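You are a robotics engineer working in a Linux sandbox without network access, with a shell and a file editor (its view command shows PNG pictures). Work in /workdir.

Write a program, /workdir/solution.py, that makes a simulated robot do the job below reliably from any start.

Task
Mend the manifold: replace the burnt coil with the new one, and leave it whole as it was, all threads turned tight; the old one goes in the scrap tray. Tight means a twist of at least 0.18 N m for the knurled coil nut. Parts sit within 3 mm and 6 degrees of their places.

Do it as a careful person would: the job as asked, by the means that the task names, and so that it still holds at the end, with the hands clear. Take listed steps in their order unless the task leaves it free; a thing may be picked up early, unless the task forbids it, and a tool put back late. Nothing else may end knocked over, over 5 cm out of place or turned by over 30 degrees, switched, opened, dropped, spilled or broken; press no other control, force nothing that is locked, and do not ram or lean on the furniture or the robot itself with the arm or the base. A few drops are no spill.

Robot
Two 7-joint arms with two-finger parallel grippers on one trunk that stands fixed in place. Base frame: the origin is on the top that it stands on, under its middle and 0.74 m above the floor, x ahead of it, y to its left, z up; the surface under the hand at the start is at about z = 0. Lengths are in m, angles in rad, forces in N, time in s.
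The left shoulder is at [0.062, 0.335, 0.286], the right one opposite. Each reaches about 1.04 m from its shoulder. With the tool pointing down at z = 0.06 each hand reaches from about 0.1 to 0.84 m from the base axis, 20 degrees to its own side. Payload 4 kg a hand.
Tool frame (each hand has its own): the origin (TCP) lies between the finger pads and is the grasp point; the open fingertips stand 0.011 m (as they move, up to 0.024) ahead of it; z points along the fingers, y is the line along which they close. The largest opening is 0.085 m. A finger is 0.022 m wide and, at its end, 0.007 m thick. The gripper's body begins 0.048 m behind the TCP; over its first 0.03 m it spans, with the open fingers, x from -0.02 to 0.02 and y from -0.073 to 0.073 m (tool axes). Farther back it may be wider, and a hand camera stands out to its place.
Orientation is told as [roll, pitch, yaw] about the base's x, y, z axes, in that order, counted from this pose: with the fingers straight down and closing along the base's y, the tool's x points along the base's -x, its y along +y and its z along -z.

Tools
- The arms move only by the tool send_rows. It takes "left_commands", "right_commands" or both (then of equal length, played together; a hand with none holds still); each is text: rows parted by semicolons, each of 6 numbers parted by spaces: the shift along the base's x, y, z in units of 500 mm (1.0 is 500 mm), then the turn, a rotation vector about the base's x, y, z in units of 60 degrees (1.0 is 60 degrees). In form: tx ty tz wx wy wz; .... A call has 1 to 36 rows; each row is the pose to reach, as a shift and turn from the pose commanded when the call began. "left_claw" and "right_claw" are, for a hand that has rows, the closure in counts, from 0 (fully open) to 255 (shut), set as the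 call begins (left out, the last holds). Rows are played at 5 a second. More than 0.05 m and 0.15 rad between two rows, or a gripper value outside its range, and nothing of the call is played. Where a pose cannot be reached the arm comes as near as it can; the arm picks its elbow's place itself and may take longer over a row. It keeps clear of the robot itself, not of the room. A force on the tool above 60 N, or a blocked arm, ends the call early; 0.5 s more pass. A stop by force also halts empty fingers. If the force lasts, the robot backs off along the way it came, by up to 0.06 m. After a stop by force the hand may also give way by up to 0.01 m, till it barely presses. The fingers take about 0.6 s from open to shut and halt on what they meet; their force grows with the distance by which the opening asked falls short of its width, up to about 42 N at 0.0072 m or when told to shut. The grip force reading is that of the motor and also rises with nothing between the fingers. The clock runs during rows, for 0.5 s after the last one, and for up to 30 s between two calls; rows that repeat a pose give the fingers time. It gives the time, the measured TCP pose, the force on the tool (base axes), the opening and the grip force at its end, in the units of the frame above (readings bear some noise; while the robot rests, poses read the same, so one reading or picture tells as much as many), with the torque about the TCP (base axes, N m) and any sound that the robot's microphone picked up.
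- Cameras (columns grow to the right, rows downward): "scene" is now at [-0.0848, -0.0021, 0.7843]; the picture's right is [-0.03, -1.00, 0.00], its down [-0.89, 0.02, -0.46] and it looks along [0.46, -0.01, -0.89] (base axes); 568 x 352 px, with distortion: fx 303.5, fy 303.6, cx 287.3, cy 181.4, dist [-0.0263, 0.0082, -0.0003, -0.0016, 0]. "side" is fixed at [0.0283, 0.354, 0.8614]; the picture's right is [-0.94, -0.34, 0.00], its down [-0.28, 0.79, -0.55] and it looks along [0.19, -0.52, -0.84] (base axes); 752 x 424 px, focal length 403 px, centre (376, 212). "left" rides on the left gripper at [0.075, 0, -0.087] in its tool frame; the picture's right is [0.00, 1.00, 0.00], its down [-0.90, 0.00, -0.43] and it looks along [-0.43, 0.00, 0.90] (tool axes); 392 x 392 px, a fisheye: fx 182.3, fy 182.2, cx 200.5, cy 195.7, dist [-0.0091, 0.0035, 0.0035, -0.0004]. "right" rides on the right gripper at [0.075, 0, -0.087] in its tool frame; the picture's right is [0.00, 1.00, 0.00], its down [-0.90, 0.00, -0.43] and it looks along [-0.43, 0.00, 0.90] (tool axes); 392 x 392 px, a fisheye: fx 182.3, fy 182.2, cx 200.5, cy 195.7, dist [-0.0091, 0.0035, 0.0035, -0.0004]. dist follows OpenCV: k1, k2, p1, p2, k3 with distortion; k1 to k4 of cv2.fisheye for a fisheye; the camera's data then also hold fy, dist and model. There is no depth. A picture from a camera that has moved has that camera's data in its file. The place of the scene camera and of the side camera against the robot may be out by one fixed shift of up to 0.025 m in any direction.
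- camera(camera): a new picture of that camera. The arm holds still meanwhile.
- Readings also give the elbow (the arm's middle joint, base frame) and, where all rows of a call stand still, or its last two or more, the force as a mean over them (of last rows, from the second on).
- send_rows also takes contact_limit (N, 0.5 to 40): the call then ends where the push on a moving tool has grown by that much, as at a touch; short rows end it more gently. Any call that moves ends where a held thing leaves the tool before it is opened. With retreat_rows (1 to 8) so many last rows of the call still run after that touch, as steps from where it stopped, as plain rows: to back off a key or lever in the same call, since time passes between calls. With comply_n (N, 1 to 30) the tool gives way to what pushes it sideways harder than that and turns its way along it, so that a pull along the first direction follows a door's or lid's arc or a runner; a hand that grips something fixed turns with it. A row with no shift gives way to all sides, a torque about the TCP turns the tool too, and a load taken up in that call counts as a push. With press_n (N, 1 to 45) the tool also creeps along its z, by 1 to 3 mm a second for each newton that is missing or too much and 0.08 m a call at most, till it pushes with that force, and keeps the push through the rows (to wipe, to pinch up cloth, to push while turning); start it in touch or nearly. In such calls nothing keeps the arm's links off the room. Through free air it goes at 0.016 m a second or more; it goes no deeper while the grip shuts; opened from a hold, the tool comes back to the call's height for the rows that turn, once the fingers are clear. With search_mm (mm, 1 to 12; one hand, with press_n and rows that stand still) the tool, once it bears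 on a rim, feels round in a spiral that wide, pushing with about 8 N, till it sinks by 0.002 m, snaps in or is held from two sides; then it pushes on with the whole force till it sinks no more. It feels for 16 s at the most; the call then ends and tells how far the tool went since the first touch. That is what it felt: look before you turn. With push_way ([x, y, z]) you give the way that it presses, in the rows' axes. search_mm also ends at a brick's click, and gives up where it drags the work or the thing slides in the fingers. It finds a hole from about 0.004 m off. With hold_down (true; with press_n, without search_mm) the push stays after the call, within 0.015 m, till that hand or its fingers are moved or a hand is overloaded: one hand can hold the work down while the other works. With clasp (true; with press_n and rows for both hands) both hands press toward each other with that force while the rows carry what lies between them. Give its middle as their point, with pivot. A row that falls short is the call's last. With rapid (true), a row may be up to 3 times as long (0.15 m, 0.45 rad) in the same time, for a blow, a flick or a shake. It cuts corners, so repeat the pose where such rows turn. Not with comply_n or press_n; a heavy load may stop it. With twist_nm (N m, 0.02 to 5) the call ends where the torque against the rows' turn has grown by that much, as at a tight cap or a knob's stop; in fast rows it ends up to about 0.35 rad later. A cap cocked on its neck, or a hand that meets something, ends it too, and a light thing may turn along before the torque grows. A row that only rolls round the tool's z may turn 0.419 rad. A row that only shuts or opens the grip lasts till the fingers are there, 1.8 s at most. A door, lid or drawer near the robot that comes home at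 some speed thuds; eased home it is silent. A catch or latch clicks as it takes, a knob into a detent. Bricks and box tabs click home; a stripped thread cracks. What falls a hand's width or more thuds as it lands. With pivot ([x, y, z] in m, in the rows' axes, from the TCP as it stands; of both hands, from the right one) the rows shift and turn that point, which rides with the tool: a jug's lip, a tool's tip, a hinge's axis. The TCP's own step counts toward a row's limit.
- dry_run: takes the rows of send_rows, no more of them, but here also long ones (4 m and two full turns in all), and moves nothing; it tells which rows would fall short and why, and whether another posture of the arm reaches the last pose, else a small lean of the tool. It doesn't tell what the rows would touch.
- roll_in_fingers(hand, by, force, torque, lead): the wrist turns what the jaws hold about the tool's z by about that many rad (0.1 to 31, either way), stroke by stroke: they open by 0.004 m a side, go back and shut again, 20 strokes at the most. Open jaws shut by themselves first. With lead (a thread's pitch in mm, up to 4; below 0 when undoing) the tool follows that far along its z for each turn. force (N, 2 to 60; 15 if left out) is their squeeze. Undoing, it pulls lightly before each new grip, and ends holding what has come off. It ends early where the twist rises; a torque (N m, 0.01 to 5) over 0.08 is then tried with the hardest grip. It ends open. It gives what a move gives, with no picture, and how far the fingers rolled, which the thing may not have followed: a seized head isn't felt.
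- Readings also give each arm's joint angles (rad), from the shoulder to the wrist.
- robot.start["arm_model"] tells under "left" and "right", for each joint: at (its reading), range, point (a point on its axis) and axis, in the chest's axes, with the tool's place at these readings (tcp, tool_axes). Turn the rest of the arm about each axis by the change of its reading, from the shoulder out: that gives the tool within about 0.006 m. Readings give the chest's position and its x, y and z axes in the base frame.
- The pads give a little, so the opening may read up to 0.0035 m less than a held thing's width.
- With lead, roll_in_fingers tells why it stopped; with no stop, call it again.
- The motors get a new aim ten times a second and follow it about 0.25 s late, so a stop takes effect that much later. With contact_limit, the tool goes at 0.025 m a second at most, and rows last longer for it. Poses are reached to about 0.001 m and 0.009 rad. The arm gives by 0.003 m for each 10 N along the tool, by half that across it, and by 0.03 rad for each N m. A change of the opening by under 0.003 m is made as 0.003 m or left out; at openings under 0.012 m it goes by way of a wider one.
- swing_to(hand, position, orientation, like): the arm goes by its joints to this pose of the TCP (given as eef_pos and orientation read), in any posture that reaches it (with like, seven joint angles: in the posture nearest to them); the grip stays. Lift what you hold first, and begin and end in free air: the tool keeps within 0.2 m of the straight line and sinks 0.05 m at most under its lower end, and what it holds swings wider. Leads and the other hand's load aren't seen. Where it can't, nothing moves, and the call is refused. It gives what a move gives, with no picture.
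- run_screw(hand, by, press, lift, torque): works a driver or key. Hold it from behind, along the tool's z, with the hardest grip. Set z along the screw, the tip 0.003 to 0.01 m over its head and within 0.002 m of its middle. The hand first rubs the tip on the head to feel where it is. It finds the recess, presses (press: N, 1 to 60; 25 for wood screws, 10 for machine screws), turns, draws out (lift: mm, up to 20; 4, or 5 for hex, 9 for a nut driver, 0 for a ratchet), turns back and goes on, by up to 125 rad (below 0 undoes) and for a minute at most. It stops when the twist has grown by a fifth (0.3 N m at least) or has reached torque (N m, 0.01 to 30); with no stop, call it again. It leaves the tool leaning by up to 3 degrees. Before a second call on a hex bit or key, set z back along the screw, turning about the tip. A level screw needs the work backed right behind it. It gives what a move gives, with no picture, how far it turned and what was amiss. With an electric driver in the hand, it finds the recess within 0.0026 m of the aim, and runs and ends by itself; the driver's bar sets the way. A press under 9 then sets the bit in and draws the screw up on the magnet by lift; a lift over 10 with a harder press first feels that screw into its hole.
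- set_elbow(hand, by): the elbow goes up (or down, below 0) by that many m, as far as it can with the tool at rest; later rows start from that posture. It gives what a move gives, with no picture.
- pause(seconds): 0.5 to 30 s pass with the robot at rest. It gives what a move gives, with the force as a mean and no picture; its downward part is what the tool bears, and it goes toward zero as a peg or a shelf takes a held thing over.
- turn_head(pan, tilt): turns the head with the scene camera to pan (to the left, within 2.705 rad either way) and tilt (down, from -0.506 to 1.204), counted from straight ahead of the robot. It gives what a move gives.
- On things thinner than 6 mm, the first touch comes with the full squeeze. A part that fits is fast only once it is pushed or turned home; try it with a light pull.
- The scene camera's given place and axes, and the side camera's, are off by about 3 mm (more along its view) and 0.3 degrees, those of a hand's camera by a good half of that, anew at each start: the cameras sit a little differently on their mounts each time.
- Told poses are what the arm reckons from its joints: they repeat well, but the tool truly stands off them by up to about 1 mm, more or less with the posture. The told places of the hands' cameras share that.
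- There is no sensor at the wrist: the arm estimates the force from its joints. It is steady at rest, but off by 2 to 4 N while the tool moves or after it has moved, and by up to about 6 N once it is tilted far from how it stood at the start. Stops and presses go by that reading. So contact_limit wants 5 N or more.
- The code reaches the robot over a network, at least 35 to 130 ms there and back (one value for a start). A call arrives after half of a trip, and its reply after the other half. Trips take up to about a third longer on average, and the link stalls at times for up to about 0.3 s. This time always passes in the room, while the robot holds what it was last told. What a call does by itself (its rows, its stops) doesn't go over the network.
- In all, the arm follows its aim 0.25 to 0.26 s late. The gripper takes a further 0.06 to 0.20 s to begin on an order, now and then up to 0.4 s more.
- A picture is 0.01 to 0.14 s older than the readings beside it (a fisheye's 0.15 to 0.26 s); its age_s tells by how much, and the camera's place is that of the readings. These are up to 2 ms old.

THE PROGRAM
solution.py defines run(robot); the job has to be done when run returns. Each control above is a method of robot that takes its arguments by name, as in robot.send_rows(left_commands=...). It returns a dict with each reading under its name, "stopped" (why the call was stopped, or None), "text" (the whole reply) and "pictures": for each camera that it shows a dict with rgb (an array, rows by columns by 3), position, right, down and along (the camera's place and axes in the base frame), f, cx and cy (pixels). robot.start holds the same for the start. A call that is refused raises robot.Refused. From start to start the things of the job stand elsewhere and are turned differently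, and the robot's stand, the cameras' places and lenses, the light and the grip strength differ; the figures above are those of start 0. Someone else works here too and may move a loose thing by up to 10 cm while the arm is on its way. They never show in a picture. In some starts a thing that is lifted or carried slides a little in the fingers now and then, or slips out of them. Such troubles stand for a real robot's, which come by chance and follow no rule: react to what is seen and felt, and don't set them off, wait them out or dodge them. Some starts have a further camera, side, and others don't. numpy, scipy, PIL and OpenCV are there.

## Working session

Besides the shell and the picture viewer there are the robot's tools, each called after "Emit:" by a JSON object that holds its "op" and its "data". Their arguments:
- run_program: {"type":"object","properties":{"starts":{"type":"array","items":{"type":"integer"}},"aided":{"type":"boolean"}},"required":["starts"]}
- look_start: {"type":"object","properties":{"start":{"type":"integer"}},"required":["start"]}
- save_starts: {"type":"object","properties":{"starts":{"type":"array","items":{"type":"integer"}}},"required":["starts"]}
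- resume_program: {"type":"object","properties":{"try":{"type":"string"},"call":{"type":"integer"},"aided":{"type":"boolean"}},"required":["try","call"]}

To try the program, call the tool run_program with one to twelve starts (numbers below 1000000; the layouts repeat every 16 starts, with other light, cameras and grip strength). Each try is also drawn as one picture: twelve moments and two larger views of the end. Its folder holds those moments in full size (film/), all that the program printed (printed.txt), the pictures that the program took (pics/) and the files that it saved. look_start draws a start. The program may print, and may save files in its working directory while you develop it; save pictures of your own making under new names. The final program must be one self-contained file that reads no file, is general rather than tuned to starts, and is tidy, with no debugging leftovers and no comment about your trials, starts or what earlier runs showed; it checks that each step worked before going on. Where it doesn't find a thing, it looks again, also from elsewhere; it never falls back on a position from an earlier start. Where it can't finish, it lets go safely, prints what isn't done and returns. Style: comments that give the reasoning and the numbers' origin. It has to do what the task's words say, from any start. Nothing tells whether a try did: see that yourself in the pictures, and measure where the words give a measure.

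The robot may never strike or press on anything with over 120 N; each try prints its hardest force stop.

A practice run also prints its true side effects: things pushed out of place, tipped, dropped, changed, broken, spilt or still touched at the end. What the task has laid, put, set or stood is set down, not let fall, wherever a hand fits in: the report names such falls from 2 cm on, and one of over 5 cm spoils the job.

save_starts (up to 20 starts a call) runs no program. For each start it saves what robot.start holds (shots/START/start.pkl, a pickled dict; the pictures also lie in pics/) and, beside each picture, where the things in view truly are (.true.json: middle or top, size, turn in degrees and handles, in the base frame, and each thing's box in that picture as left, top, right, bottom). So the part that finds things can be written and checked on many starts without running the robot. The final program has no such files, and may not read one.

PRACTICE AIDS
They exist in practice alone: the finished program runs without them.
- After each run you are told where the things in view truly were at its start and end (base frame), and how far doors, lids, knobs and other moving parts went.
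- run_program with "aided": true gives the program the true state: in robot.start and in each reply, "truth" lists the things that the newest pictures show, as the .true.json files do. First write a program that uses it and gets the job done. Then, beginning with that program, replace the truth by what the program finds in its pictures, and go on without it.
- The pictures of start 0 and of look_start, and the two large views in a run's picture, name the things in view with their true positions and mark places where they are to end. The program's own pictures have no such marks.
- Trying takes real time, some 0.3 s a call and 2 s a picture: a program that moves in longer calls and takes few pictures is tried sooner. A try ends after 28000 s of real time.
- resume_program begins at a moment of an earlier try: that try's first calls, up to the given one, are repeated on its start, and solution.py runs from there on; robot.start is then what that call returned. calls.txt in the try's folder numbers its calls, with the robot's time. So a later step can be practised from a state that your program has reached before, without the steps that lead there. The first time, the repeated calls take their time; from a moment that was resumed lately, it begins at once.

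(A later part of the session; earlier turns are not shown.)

```bash
cd /workdir; sed -n 1,330p src/f_job.py
```

```text
# ---------------------------------------------------------------- the job

STEEPEST = 0.85  # a hand that leans more than this would scrape the table
PITCH = 1.25 * MM  # M8
THREAD = 8 * MM  # from where the nut first rests on the thread to its seat
TIGHT = 0.18  # N m
LOOSE = 0.036  # the jaws' opening between two strokes on a nut
PATIENCE = 3000  # s on the robot's clock: about four times what the job takes

# What a hand holds: the part, its pose in the tool's frame and the jaws' width on it.
Hold = namedtuple("Hold", "part at width")


def lean(at):
    return np.pi - tilt(at)


class Job:
    def __init__(self, robot):
        self.robot = robot
        readings = dict(robot.start)
        self.arms = [Arm(robot, side, readings) for side in ("left", "right")]
        self.worker = self.arms[0]  # the arm that works at the manifold
        self.manifold = Thing("manifold", manifold_solids(), "green", (STEM, 0, 108), 40)
        self.tray = Thing("scrap tray", tray_solids(), "red", (0, 0, 10), 200)
        # The elbow snaps on at 15 to 18 N; the others slide, and need just more than the force's noise.
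        coil = [(X, (0, 0, 0), 33), (Y, (0, -2, 0), 38), (Z, (0, 0, 0), 35)]
        nut = [(heading(k * np.pi / 4), (0, 0, 0), 25.6) for k in range(4)] + [(Z, (0, 0, 0), 13)]
        elbow = [(X, (0, 0, 0), 15.8), (Y, (0, 7, 3), 29.5)]
        self.burnt = Part("burnt coil", coil_solids("burnt", "burnt"), "burnt", COIL_SEAT, coil, 5, 10)
        self.coil = Part("new coil", coil_solids("steel", "black"), "black", COIL_SEAT, coil, 5, 10)
        self.nut = Part("nut", nut_solids(), "white", NUT_SEAT, nut, 4.5, 6, is_round=True)
        self.elbow = Part("elbow", elbow_solids(), "green", ELBOW_SEAT, elbow, 8, 23)
        self.parts = [self.burnt, self.coil, self.nut, self.elbow]
        self.room = Room([self.manifold, self.tray, *self.parts])
        self.close_ups = []  # the views of the thing that was found last
        self.misses = []  # arm and pose of each try to grip since the last one that worked
        self.jolted = False  # the manifold isn't fixed, so work on it may shift it by a mm or two
        self.upset = False  # whether there has been a setback since the hands were last cleared

    # ------------------------------------------------------------ getting about

    def use(self, arm):
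        """Have the other arm out of the way, to its own side, and this one in front."""
        for other in self.arms:
            if other is not arm and not other.parked:
                self.withdraw(other)
                other.swing(0.48, 1.6 * other.sign)
                other.parked = True
        if arm.parked:
            arm.swing(0.38, -0.9 * arm.sign)
            arm.parked = False
        return arm

    def withdraw(self, arm):
        """Lift the hand above all that is on the table, so that it may swing."""
        distance, bearing = arm.bearing(arm.aim[:3, 3])
        roll = np.clip(arm.wrist(arm.aim)[3], 1.0, 5.3)
        if arm.aim[2, 3] < 0.38:
            self.travel(arm, tool(arm.base + heading(bearing) * np.clip(distance, 0.3, 0.55) + Z * 0.39, bearing + roll))

    def arms_for(self, place):
        """The arms by how well they reach a place; the working one is worth 0.06 m of stretch."""
        return sorted(self.arms, key=lambda arm: arm.strain(place) - 0.06 * (arm is self.worker))

    def route(self, arm, goal, *beyond):
        """A way to the goal that stays just clear of all things, or None. The arm must reach `beyond` too."""
        heights = self.room.heights(0.012, arm.hold and arm.hold.part)
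        outline, start = arm.outline(), arm.aim
        # Where the camera would swing into the robot, the hand turns somewhere else on its way.
        turning = [start[:3, 3] + share * (goal - start)[:3, 3] + X * ahead
                   for ahead in (0.06, 0.12, 0) for share in (0.5, 0, 1)]
        for via in [[]] + [[pose(place, at[:3, :3]) for at in (start, goal)] for place in turning]:
            poses = arm.arc([start, *via, goal])
            lifts = ndimage.maximum_filter1d([max(0.0, 0.012 - clearance(heights, at, outline)) for at in poses], 3)
            stops = [start, *(shifted(at, Z * lift) for at, lift in zip(poses, lifts)), goal]
            path = line([b for a, b in zip([None, *stops], stops) if a is None or max(apart(a, b)) > 1e-6] + [goal])
            tried = path + line([goal, *beyond])
            reached, hopeless = arm.reachable(tried)
            if reached == len(tried):
                return path
            if hopeless or reached >= len(path):
                return None
        return None

    def travel(self, arm, goal):
        path = self.route(arm, goal)
        if path is None:  # the elbow drifts sideways as the hand turns, which may be in the way
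            arm.raise_elbow()
            path = self.route(arm, goal)
        if path is None:
            raise Setback(f"the {arm.side} hand finds no way")
        arm.play(path)

    # ------------------------------------------------------------ finding things

    def look_round(self, arm, target, count, height=0.075):
        """Views of a place from different sides, from as near as the hand can get."""
        self.use(arm)
        if abs(arm.read("joint angles")[2]) > 0.8:
            arm.raise_elbow()
        if arm.read("grip_width") < 0.08:
            arm.grip(0.085)
        heights = self.room.heights(0.012)
        hand = Shape(hand_solids(0.085), 0.05)
        choices = []
        for offset, yaw in itertools.product(lattice(0.1, 0.05), np.arange(12) * np.pi / 6):
            at = tool(target + offset + Z * height, yaw)
            at = shifted(at, Z * max(0.0, 0.012 - clearance(heights, at, arm.outline())))
            eye = placed(at, CAMERA)
            sight = (target - eye) @ at[:3, :3] @ CAMERA_AXIS / norm(target - eye)
            hidden = hand.cast(at, eye, target + lattice(0.012, 0.024))[0].min() < 1
            if sight > 0.7 and not hidden and arm.likely(at):
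                choices.append((at, eye, 12 * norm(at[:3, 3] - target) + 20 * arm.strain(at[:3, 3])))
        views = []

        def cost(choice):
            at, eye, far = choice
            sides = [(e - target)[:2] / max(norm((e - target)[:2]), 0.06) for e in (eye, *(v.eye for v in views))]
            alike = max([-0.4] + [sides[0] @ side for side in sides[1:]])
            return far + 2 * alike + 0.15 * abs(arm.wrist(at)[3] - arm.wrist(arm.aim)[3]) - norm(sides[0])

        for _ in range(count):
            choices.sort(key=cost)
            for at, _, _ in choices[:40]:
                del choices[0]
                path = self.route(arm, at)
                if path:
                    arm.play(path)
                    views.append(arm.look())
                    break
        if not views:
            raise Setback("there is no place to look from")
        return views

    def survey(self):
        """See from above what is where, and measure the working hand's camera on the manifold."""
        for arm in self.arms:
            if not arm.parked and arm.aim[2, 3] < 0.4:
                arm.back_out(0.42 - arm.aim[2, 3])
        arm = self.use(self.arms[0])
        arm.swing(0.38, -0.9 * arm.sign)
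        arm.grip(0)  # shut fingers hide least
        views = []
        for y in (0.12, -0.2):
            self.travel(arm, tool((0.27, y, 0.34), np.pi))
            views.append(arm.look())
        for thing in self.room.things:
            thing.lose()
        for thing in (self.manifold, self.tray):
            self.sight(thing, views, thing.last, 0.8)
        self.room.survey(views)
        if self.manifold.at is None:
            self.locate(self.manifold)
        for part in (self.burnt, self.nut, self.elbow):
            part.at, part.mounted, part.sure = self.seat(part), True, True
        self.coil.last = self.manifold.at[:3, 3]  # it is laid out beside it
        self.sight(self.coil, views, self.coil.last, 0.42)
        places = [self.stem()] * 3 + [thing.at[:3, 3] for thing in (self.tray, self.coil) if thing.at is not None]
        self.worker = arm = min(self.arms, key=lambda arm: sum(map(arm.strain, places)))
        self.locate(self.manifold, 4, arm.trim)
        return True

    def sight(self, thing, views, middle, radius):
        """Take the likeliest match in distant views for the thing, and keep the next two as leads."""
        where = norm((GRID - middle)[..., :2], axis=-1) < radius
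        if thing in self.parts:  # the leaflet is full of pictures of them
            where &= self.room.tall < 0.06
        thing.at, *thing.leads = thing.sightings(views, self.room.screens(thing), where)[:3] or [None]

    def guesses(self, thing):
        """Where a thing may be: where it was, then what looks like it round there, then all over the table."""
        tried = []
        for middle in (None, thing.last * [1, 1, 0], *(np.array([0.25, y, 0.0]) for y in (0.0, 0.4, -0.4))):
            if middle is not None:
                self.sight(thing, self.look_round(self.arms_for(middle)[0], middle, 2, height=0.24), middle, 0.4)
            for guess in [thing.at, *thing.leads]:
                if guess is not None and all(apart(guess, other)[0] > 0.012 for other in tried):
                    tried += [] if thing.sure else [guess]
                    yield guess
            thing.at = None

    def locate(self, thing, count=2, trim=None):
        """Find a thing's exact pose, or raise a setback. Returns the close views of it."""
        if thing in self.parts and self.off_stem(thing.last if thing.at is None else thing.at[:3, 3]) < 0.03:
            views = self.locate(self.manifold)
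            if self.identify(thing, self.seat(thing), views):
                return views
            thing.lose()
        for guess in self.guesses(thing):
            thing.at = guess  # the hand keeps clear of it
            if thing is self.manifold:
                target = placed(guess, np.array([-STEM, 0, 95]) * MM)
            else:
                target = guess[:3, 3]
            views = self.look_round(self.arms_for(target)[0] if trim is None else self.worker, target, count)
            if thing in self.parts and self.tray.at is not None and apart(self.tray.at, guess)[0] < 0.13:
                self.tray.sure = self.identify(self.tray, self.tray.at, views)  # it may have been pushed
            if self.identify(thing, guess, views, trim):
                return views
            print(f"The {thing.name} isn't at {guess[:2, 3].round(2)}.")
            thing.at, thing.sure = None, False
        raise Setback(f"the {thing.name} isn't to be seen")

    def identify(self, thing, guess, views, trim=None):
        """Take a thing's pose from close views, if they show it. Given `trim`, measure the camera on it too."""
        screens = self.room.screens(thing)
        at = thing.recognise(guess, views, screens)
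        if at is None:
            return False
        if trim is not None:
            at = fit(thing.shape, at, views, LEVEL * [1, 1, 0.1, 1, 1, 1], screens, trim, (2, 1.5, 1.5) + (1,) * 7)
            at = shifted(at, -Z * at[2, 3])
        thing.at, thing.last, thing.sure, thing.leads = at, at[:3, 3], True, []
        self.close_ups = views
        if thing is self.manifold:
            self.jolted = False
            for part in self.parts:  # what is on the stem has moved with it
                if part.at is not None and part.mounted:
                    part.at = shifted(part.at, (self.stem() - part.at[:3, 3]) * [1, 1, 0])
        elif thing in self.parts:
            thing.mounted = self.off_stem(at[:3, 3]) < 0.006 and at[2, 3] > 0.05
            if thing.mounted and tilt(at) < 0.3 and abs(at[2, 3] - thing.seat) < 0.002:
                thing.at = pose(self.seat(thing)[:3, 3], levelled(at)[:3, :3])
            # Heights are good to 2 mm or so, so what is nearly on the ground is on it.
            above = thing.shape.foot(at) - TRAY_FLOOR * MM * self.in_tray(at)
            if above < 0.004:
                thing.at = shifted(at, -Z * above)
        return True

    def confirm(self, thing, view, within):
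        """A last look before the hand closes in, since someone may have moved the thing meanwhile."""
        at, share = thing.match(thing.at, [view], self.room.screens(thing))
        if norm((at - thing.at)[:2, 3]) > within or share < 0.2:
            self.jolted |= thing is self.manifold
            self.tray.sure &= thing is not self.tray
            raise Setback(f"the {thing.name} isn't where it was")

    def stem(self):
        return placed(self.manifold.at, -X * STEM * MM)

    def off_stem(self, place):
        return norm((place - self.stem())[:2])

    def seat(self, part):
        return pose(self.stem() + Z * part.seat, self.manifold.at[:3, :3])

    # ------------------------------------------------------------ handling parts

    def dip(self, at, grip, floor):
        """How far a hand that grips there must be raised to stay 1 mm above the floor."""
        return max(0.0, floor + 0.001 - placed(at, hand_outline(round(grip.width, 3)))[:, 2].min())

    def missed(self, arm, at):
        """A cost for gripping in a way that has just failed, so that the next try differs."""
        return 0.5 * sum(other is arm and apart(at, miss)[1] < 0.2 for other, miss in self.misses)

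    def grips(self, arm, part, home):
        """The grips that there is room for where the part lies, with their costs."""
        for grip in part.grips:
            at = part.at @ grip.at
            if lean(at) > STEEPEST or abs(at[2, 1]) > 0.5 or home and not grip.home or not arm.likely(at):
                continue
            dip = self.dip(at, grip, part.shape.foot(part.at))
            cost = (lean(at) ** 2 + 0.3 * (not grip.home) + 0.05 * abs(arm.wrist(at)[3] - arm.wrist(arm.aim)[3])
                    + self.missed(arm, at))
            # Next to another thing the jaws open less, or grip higher up or off the middle.
            ways = []
            for gap, rise, side in itertools.product((GAP, GAP / 2), (dip, dip + 0.005), (0, 0.006, -0.006)):
                if rise < 0.008 and not (home and (side or rise > dip)):
                    there = shifted(at, Z * rise) @ pose(X * side)
                    way = grip._replace(at=inv(part.at) @ there, gap=gap)
                    space = self.room.space(part, there, way)
                    if space > -0.002:
                        ways.append((cost + 20 * (GAP - gap) + 50 * (rise + abs(side)) + 150 * max(0, 0.004 - space), way))
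                    if space > 0.004:
                        break
            yield from sorted(ways, key=lambda entry: entry[0])[:1]

    def stances(self, part, grip):
        """The ways that a part so held can be stood down, with costs: as it lies, or turned towards upright."""
        for quarter in (0, 1, -1):
            at = levelled(part.at @ pose(axes=rot(grip.at[:3, 1] * quarter * np.pi / 2)))
            upset = np.arccos(abs(at[2, 2]).clip(0, 1)) if part.round else tilt(at)
            if lean(at @ grip.at) < STEEPEST:
                yield (abs(quarter) if part is self.burnt else 2 * upset) + lean(at @ grip.at) ** 2, at[:3, :3]

    def spots(self, part, arms):
        """Bare places near the part, in good reach of these arms, away from tall things and the robot."""
        heights = self.room.heights(0.004, part)
        free, open_ = (ndimage.distance_transform_edt(heights <= low) * CELL for low in (0, 0.06))
        cost = (norm(GRID - part.at[:3, 3], axis=-1) + 8 * (0.06 - free).clip(0) + 2 * (0.12 - open_).clip(0)
                + 3 * (0.15 - GRID[..., 0]).clip(0) + 5 * sum(arm.strain(GRID) for arm in arms))
        cost[free < 0.03] = np.inf
        spots = []
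        while len(spots) < 5 and np.isfinite(cost.min()):
            spots.append(GRID[np.unravel_index(cost.argmin(), cost.shape)])
            cost[norm(GRID - spots[-1], axis=-1) < 0.05] = np.inf
        return spots

    def place_for(self, arm, part, grip, spots):
        """The best pose at one of the spots that the arm can stand the part in, or None."""
        like = self.manifold.at if part in (self.coil, self.elbow) else part.at
        grip = grip._replace(gap=GAP)
        places = []
        for (cost, axes), (rank, spot), yaw in itertools.product(self.stances(part, grip), enumerate(spots), yaws(12)):
            at = pose(spot, yaw @ axes)
            places.append((cost + 0.25 * rank + 0.3 * apart(at, like)[1],
                           shifted(at, Z * (spot[2] - part.shape.foot(at)))))
        places = (at for at in cheapest_first(places)
                  if arm.likely(at @ grip.at) and self.dip(at @ grip.at, grip, part.shape.foot(at)) < 0.006
                  and self.room.space(part, shifted(at @ grip.at, Z * 0.004), grip) > 0.002)
        for at in itertools.islice(places, 20):
            if self.route(arm, shifted(at @ grip.at, Z * HOVER), shifted(at @ grip.at, -Z * 0.012)):
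                return at
        return None

    def within_reach(self, arm, part, grip):
        return self.route(arm, backed(part.at @ grip.at), part.at @ grip.at) is not None

    def pick(self, arm, part, grip):
        """Grip the part and lift it clear."""
        self.misses.append((arm, part.at @ grip.at))
        arm.grip(grip.width + grip.gap)
        self.travel(arm, backed(part.at @ grip.at))
        view = arm.look()
        self.confirm(part, view, within=0.004)
        if not part.mounted:
            at = fit(part.shape, part.at, [*self.close_ups, view], LEVEL, self.room.screens(part))
            part.at = shifted(at, Z * (part.at - at)[2, 3])
```

```bash
cd /workdir; sed -n 330,660p src/f_job.py
```

```text
            part.at = shifted(at, Z * (part.at - at)[2, 3])
        self.jolted |= part.mounted
        part.home = False
        if arm.go(part.at @ grip.at, contact_limit=10):
            raise Setback(f"the fingers met something on their way round the {part.name}")
        arm.settle()
        # The jaws centre the part between them; across that, it stays where it is.
        held = shifted(inv(grip.at), placed(inv(arm.at), arm.aim[:3, 3]) * [1, 0, 1])
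        if part is self.nut and part.mounted:
            self.unscrew(arm)
        else:
            arm.grip(0)
        width = arm.read("grip_width")
        if abs(width - grip.width) > (0.003 if grip.home else 0.008):
            raise Setback(f"the jaws read {width} m on the {part.name}")
        arm.hold = Hold(part, held, width)
        self.lift(arm)
        self.misses = []

    def lift(self, arm):
        """Raise what is held off the ground, or off the stem."""
        part, start = arm.hold.part, arm.aim
        part.at = arm.at @ arm.hold.at
        rise = STEM_TOP * MM + 0.008 - part.shape.foot(part.at) if self.off_stem(part.at[:3, 3]) < 0.01 else 0.0
        if arm.go(shifted(start, Z * max(rise, 0.012)), step=0.005, contact_limit=1.5 * part.push):
            arm.go(start, step=0.005, contact_limit=10)
            self.let_go(arm)
            raise Setback(f"the {part.name} doesn't come free")
        part.at, part.mounted = arm.at @ arm.hold.at, False

    def let_go(self, arm):
        if arm.hold:
            part = arm.hold.part
            part.at = arm.at @ arm.hold.at
            part.mounted = self.off_stem(part.at[:3, 3]) < 0.006
            arm.hold = None
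        arm.grip(arm.read("grip_width") + GAP)
        arm.back_out()

    def put(self, arm, place):
        """Lower what is held until it touches down, and let go."""
        part, goal = arm.hold.part, place @ inv(arm.hold.at)
        self.travel(arm, shifted(goal, Z * HOVER))
        part.at = arm.at @ arm.hold.at
        if self.in_tray(place):
            self.confirm(self.tray, arm.look(), within=0.008)
        # It may have slid in the fingers by 5 mm or more, either way.
        if arm.go(shifted(goal, Z * 0.012), contact_limit=8):
            self.room.bare[norm(GRID - place[:3, 3] * [1, 1, 0], axis=-1) < 0.05] = False
            raise Setback(f"something is in the way of the {part.name}")
        if not arm.go(shifted(goal, -Z * 0.012), step=0.002, contact_limit=6):
            raise Setback(f"the {part.name} found no ground")
        self.let_go(arm)
        part.at, part.home = place, part is self.burnt and self.in_tray(place)

    def shift(self, part, next_arm, spots=()):
        """Move a part to one of the spots or, failing that, to a bare place in reach of the next arm."""
        arms = [self.worker] if part.mounted else self.arms_for(part.at[:3, 3])
        plans = [(arm, spots) for arm in arms if any(arm.strain(spot) < 0.1 for spot in spots)]
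        for arm, spots in plans + [(arm, self.spots(part, [arm, next_arm])) for arm in arms]:
            grips = [(cost + min((stance for stance, _ in self.stances(part, grip)), default=9), grip)
                     for cost, grip in self.grips(arm, part, home=part.mounted)]
            for grip in cheapest_first(grips)[:30]:
                if self.within_reach(self.use(arm), part, grip):
                    place = self.place_for(arm, part, grip, spots)
                    if place is not None:
                        self.pick(arm, part, grip)
                        # Unscrewing leaves the hand turned another way.
                        better = self.place_for(arm, part, grip, spots) if part.round else None
                        return self.put(arm, place if better is None else better)
        raise Setback(f"no hand can get at the {part.name}")

    def recover(self):
        """After a setback: stand down what is still held, and get the fingers clear."""
        for arm in (arm for arm in self.arms if not arm.parked):
            hold, width = arm.hold, arm.read("grip_width")
            if hold and width < hold.width - 0.005:
                print(f"The {hold.part.name} has slipped out of the fingers.")
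                hold.part.at, hold.part.mounted = arm.at @ hold.at, False
                hold.part.lose()
                arm.hold, self.jolted = None, True
                arm.back_out()
            elif hold:
                self.lift(arm)
                place = self.place_for(arm, hold.part, Grip(inv(hold.at), width), self.spots(hold.part, [arm]))
                if place is None:
                    raise Setback(f"there is no place for the {hold.part.name}")
                self.put(arm, place)
            elif arm.aim[2, 3] < 0.16:
                self.let_go(arm)
        self.upset = False

    # ------------------------------------------------------------ the nut

    def sweep(self, arm):
        """How far the hand can turn where it is, clockwise and anticlockwise from above."""
        roll, limits = arm.wrist(arm.aim)[3], []
        for end in arm.ROLL:
            angles = np.linspace(0, end - roll, 30)
            reached, _ = arm.reachable([turned(arm.aim, Z * angle) for angle in angles])
            limits.append(angles[-1] if reached == len(angles) else angles[max(0, reached - 3)])
        if limits[1] - limits[0] < 1:
            raise Setback("the hand has no room to turn")
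        return limits

    def turn(self, arm, start, angle, height, rate, **options):
        """Turn the hand about the stem to that angle from `start`, rising or sinking to that height."""
        def angle_of(at):
            return arm.wrist(at)[3] - arm.wrist(start)[3]

        before = np.array([angle_of(arm.aim), arm.aim[2, 3]])
        count = max(1, int(np.ceil(abs(angle - before[0]) / rate)))
        stopped = arm.play([pose((*start[:2, 3], z), rot(Z * a) @ start[:3, :3])
                            for a, z in np.linspace(before, (angle, height), count + 1)[1:]], **options)
        return angle_of(arm.aim), stopped

    def unscrew(self, arm):
        """Undo the nut stroke by stroke, following the thread. Ends holding it, free on the thread's end."""
        start = arm.aim
        low, high = self.sweep(arm)
        height = start[2, 3]
        top = max(height, height - self.nut.at[2, 3] + self.nut.seat + THREAD)
        left = 2 * np.pi * (THREAD / PITCH + 0.4)
        while left > 0:
            arm.grip(LOOSE)
            self.turn(arm, start, low, height, 0.38)
            arm.settle()
            arm.grip(0)
            stroke = min(high - low, left)
            height = min(top, height + stroke / (2 * np.pi) * PITCH)
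            self.turn(arm, start, low + stroke, height, 0.28)
            left -= stroke

    def try_twist(self, arm, axis, by):
        """Turn a gripped nut on by that angle and let it go. Returns the twist that it bore.

        The torque reading wanders with the posture, but not while the arm rests, so what it loses as
        the jaws open is that twist. The pads slip at 0.25 to 0.4 N m, which spares the thread.
        """
        arm.play([swung(arm.aim, axis, -angle) for angle in np.linspace(0, by, 5)[1:]])
        loaded = arm.read("torque")[2]
        arm.grip(LOOSE)
        return loaded - arm.read("torque")[2]

    def tighten(self, arm, start):
        """Run the nut down from the thread's end, where `start` grips it, until its twist counts as tight."""
        arm.grip(LOOSE)  # it settles square on the thread, however it sat in the fingers
        arm.go(start)
        low, high = self.sweep(arm)
        turns, twists = 0.0, [0.0]

        def height(turns):
            return start[2, 3] - min(turns * PITCH, THREAD - 0.001)

        while turns < THREAD / PITCH + 3:
            angle, _ = self.turn(arm, start, high, height(turns), 0.38)
            arm.settle()
            arm.grip(0)
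            end = low + 0.3
            if not turns:  # a light push starts the thread
                reached, _ = self.turn(arm, start, end, height(0), 0.14, press_n=4, twist_nm=0.3)
            else:
                reached, _ = self.turn(arm, start, end, height(turns + (angle - end) / (2 * np.pi)), 0.2, twist_nm=0.3)
            twists.append(self.try_twist(arm, start[:3, 3], 0.25))
            turns += (angle - reached + 0.25) / (2 * np.pi)
            # One such measure may be 0.1 N m off, so it takes two in a row.
            if min(twists[-2:]) > TIGHT and turns > THREAD / PITCH - 1.5:
                print(f"The nut is home after {turns:.1f} turns and bears {twists[-2]:.2f}, then {twists[-1]:.2f} N m.")
                return
        raise Setback("the nut doesn't come tight")

    # ------------------------------------------------------------ the steps
    # Each looks first, returns True if it finds its work done, and otherwise does the next bit of it.

    def take_off(self, part):
        self.locate(part)
        if part.mounted:
            self.shift(part, self.worker)
        return True

    def in_tray(self, at):
        return self.tray.at is not None and all(abs(placed(inv(self.tray.at), at[:3, 3])) < (0.055, 0.045, 0.034))

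    def scrap(self):
        if not self.tray.sure:
            self.locate(self.tray)
        self.locate(self.burnt)
        if self.burnt.home and self.in_tray(self.burnt.at):
            return self.tray.sure
        spots = sorted((lattice(1, 1) * [25, 15, 0] + Z * TRAY_FLOOR) * MM, key=norm)
        self.shift(self.burnt, self.arms_for(self.tray.at[:3, 3])[0], placed(self.tray.at, np.array(spots)))
        return False

    def refit(self, part):
        if self.jolted and not part.mounted:
            self.locate(self.manifold)
        self.locate(part)
        if part.home and part.mounted:
            shift, turn = apart(part.at, self.seat(part))
            if shift < 0.002 and (part.round or turn < np.radians(4.5)):
                return True
        if part.mounted or not self.mount(part):
            self.shift(part, self.worker)
        return False

    def mount(self, part):
        """Bring a loose part home on the stem. Returns False if it doesn't lie right for that."""
        arm = self.worker
        if self.arms_for(part.at[:3, 3])[0] is not arm:  # only its own camera places a part well enough
            return False
        clear = STEM_TOP * MM + part.half - part.seat + 0.014  # this far above its seat it clears the stem well

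        def goal_for(held):
            goals = [self.seat(part) @ pose(axes=yaw) @ inv(held) for yaw in yaws(8 if part.round else 1)]
            for goal in sorted(filter(arm.likely, goals), key=lambda at: -arm.wrist(at)[3]):
                if self.route(self.use(arm), shifted(goal, Z * clear), goal):
                    return goal
            return None

        grips = cheapest_first(self.grips(arm, part, home=True))
        grip = next((grip for grip in grips if apart(part.at, levelled(part.at))[1] < 0.05
                     and goal_for(inv(grip.at)) is not None and self.within_reach(arm, part, grip)), None)
        if grip is None:
            return False
        self.pick(arm, part, grip)
        goal = goal_for(arm.hold.at)
        if goal is None:
            raise Setback("the hand finds no way to the stem")
        self.travel(arm, shifted(goal, Z * clear))
        part.at = arm.at @ arm.hold.at
        self.confirm(self.manifold, arm.look(), within=0.002)
        arm.settle()
        self.jolted, arm.snapped = True, False
        rest = shifted(goal, Z * THREAD * part.round)
        arm.go(shifted(rest, -Z * 0.007), step=0.002, contact_limit=part.push)
        # A part that catches stops 8 mm or more too high; less than that is a slide in the fingers.
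        for attempt in range(4):
            if arm.snapped if part is self.elbow else arm.at[2, 3] - rest[2, 3] < 0.006:
                break
            if attempt == 3:
                raise Setback(f"the {part.name} doesn't go down the stem")
            arm.play([arm.aim] * 3, press_n=max(part.push, 8), search_mm=3)
        if part.round:
            arm.hold, part.at, part.mounted = None, self.seat(part), True
            self.tighten(arm, pose((*self.stem()[:2], rest[2, 3]), levelled(rest)[:3, :3]))
        self.let_go(arm)
        part.home = arm.snapped or part is not self.elbow
        return True

    def try_other_nut(self):
        """All threads are to be tight, so the blue coil's nut gets a stroke too, of 0.4 rad.

        Its elbow stays on: the jaws straddle that, and its spout leaves them 0.6 rad of play either way.
        """
        self.locate(self.manifold)
        nut = self.manifold.at @ pose(np.array([STEM, 0, NUT_SEAT]) * MM)
        axis, choices = nut[:3, 3], []
        for arm, grip in itertools.product(self.arms, self.nut.grips):
            at = shifted(nut @ grip.at, Z * self.dip(nut @ grip.at, grip, self.nut.shape.foot(nut)))
            ends = [swung(at, axis, angle) for angle in (0.2, -0.2)]
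            if (abs(grip.at[0, 1]) > 0.99 and lean(at) < 0.6
                    and all(arm.likely(end) and self.room.space(self.manifold, end, grip) > 0 for end in ends)):
                choices.append((lean(at) + 0.2 * arm.parked + self.missed(arm, ends[0]), (arm, *ends)))
        for arm, start, end in cheapest_first(choices):
            if self.route(self.use(arm), backed(start), start, end):
                self.misses.append((arm, start))
                arm.grip(LOOSE)
                self.travel(arm, backed(start))
                self.confirm(self.manifold, arm.look(), within=0.005)
                if arm.go(start, contact_limit=10):
                    raise Setback("the fingers met something on their way round the other nut")
                arm.settle()
                arm.grip(0)
                twist = self.try_twist(arm, axis, 0.4)
                print(f"The other nut bears {twist:.2f} N m.")
                arm.back_out()
                self.misses = []
                return twist > TIGHT
        raise Setback("no hand can get at the other nut")

    def finish(self):
        for arm in self.arms:
            if not arm.parked:
                self.withdraw(arm)
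        return True

    def run(self):
        steps = [("finding the things", self.survey),
                 ("taking off the elbow", lambda: self.take_off(self.elbow)),
                 ("taking off the nut", lambda: self.take_off(self.nut)),
                 ("putting the burnt coil in the scrap tray", self.scrap),
                 ("fitting the new coil", lambda: self.refit(self.coil)),
                 ("fitting and tightening the nut", lambda: self.refit(self.nut)),
                 ("fitting the elbow", lambda: self.refit(self.elbow)),
                 ("tightening the other nut", self.try_other_nut),
                 ("seeing that the burnt coil is still in the tray", self.scrap)]
        undone, stuck = [], False
        for name, step in steps:
            if stuck or not self.insist(step, PATIENCE):
                undone.append(name)
                # Each step builds on the one before, save those away from the stem.
                stuck = stuck or step not in (self.scrap, self.try_other_nut) or self.burnt.mounted
        self.insist(self.finish, np.inf)
        print("Not done: " + "; ".join(undone) if undone else "The manifold is mended.")

    def insist(self, step, until):
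        for _ in range(12):
            if self.worker.readings["clock"] > until:
                break
            try:
                if self.upset:
                    self.recover()
                if step():
                    return True
            except (Setback, self.robot.Refused) as trouble:
                print(f"Setback: {trouble}")
                self.upset = True
        return False


def run(robot):
    Job(robot).run()
```

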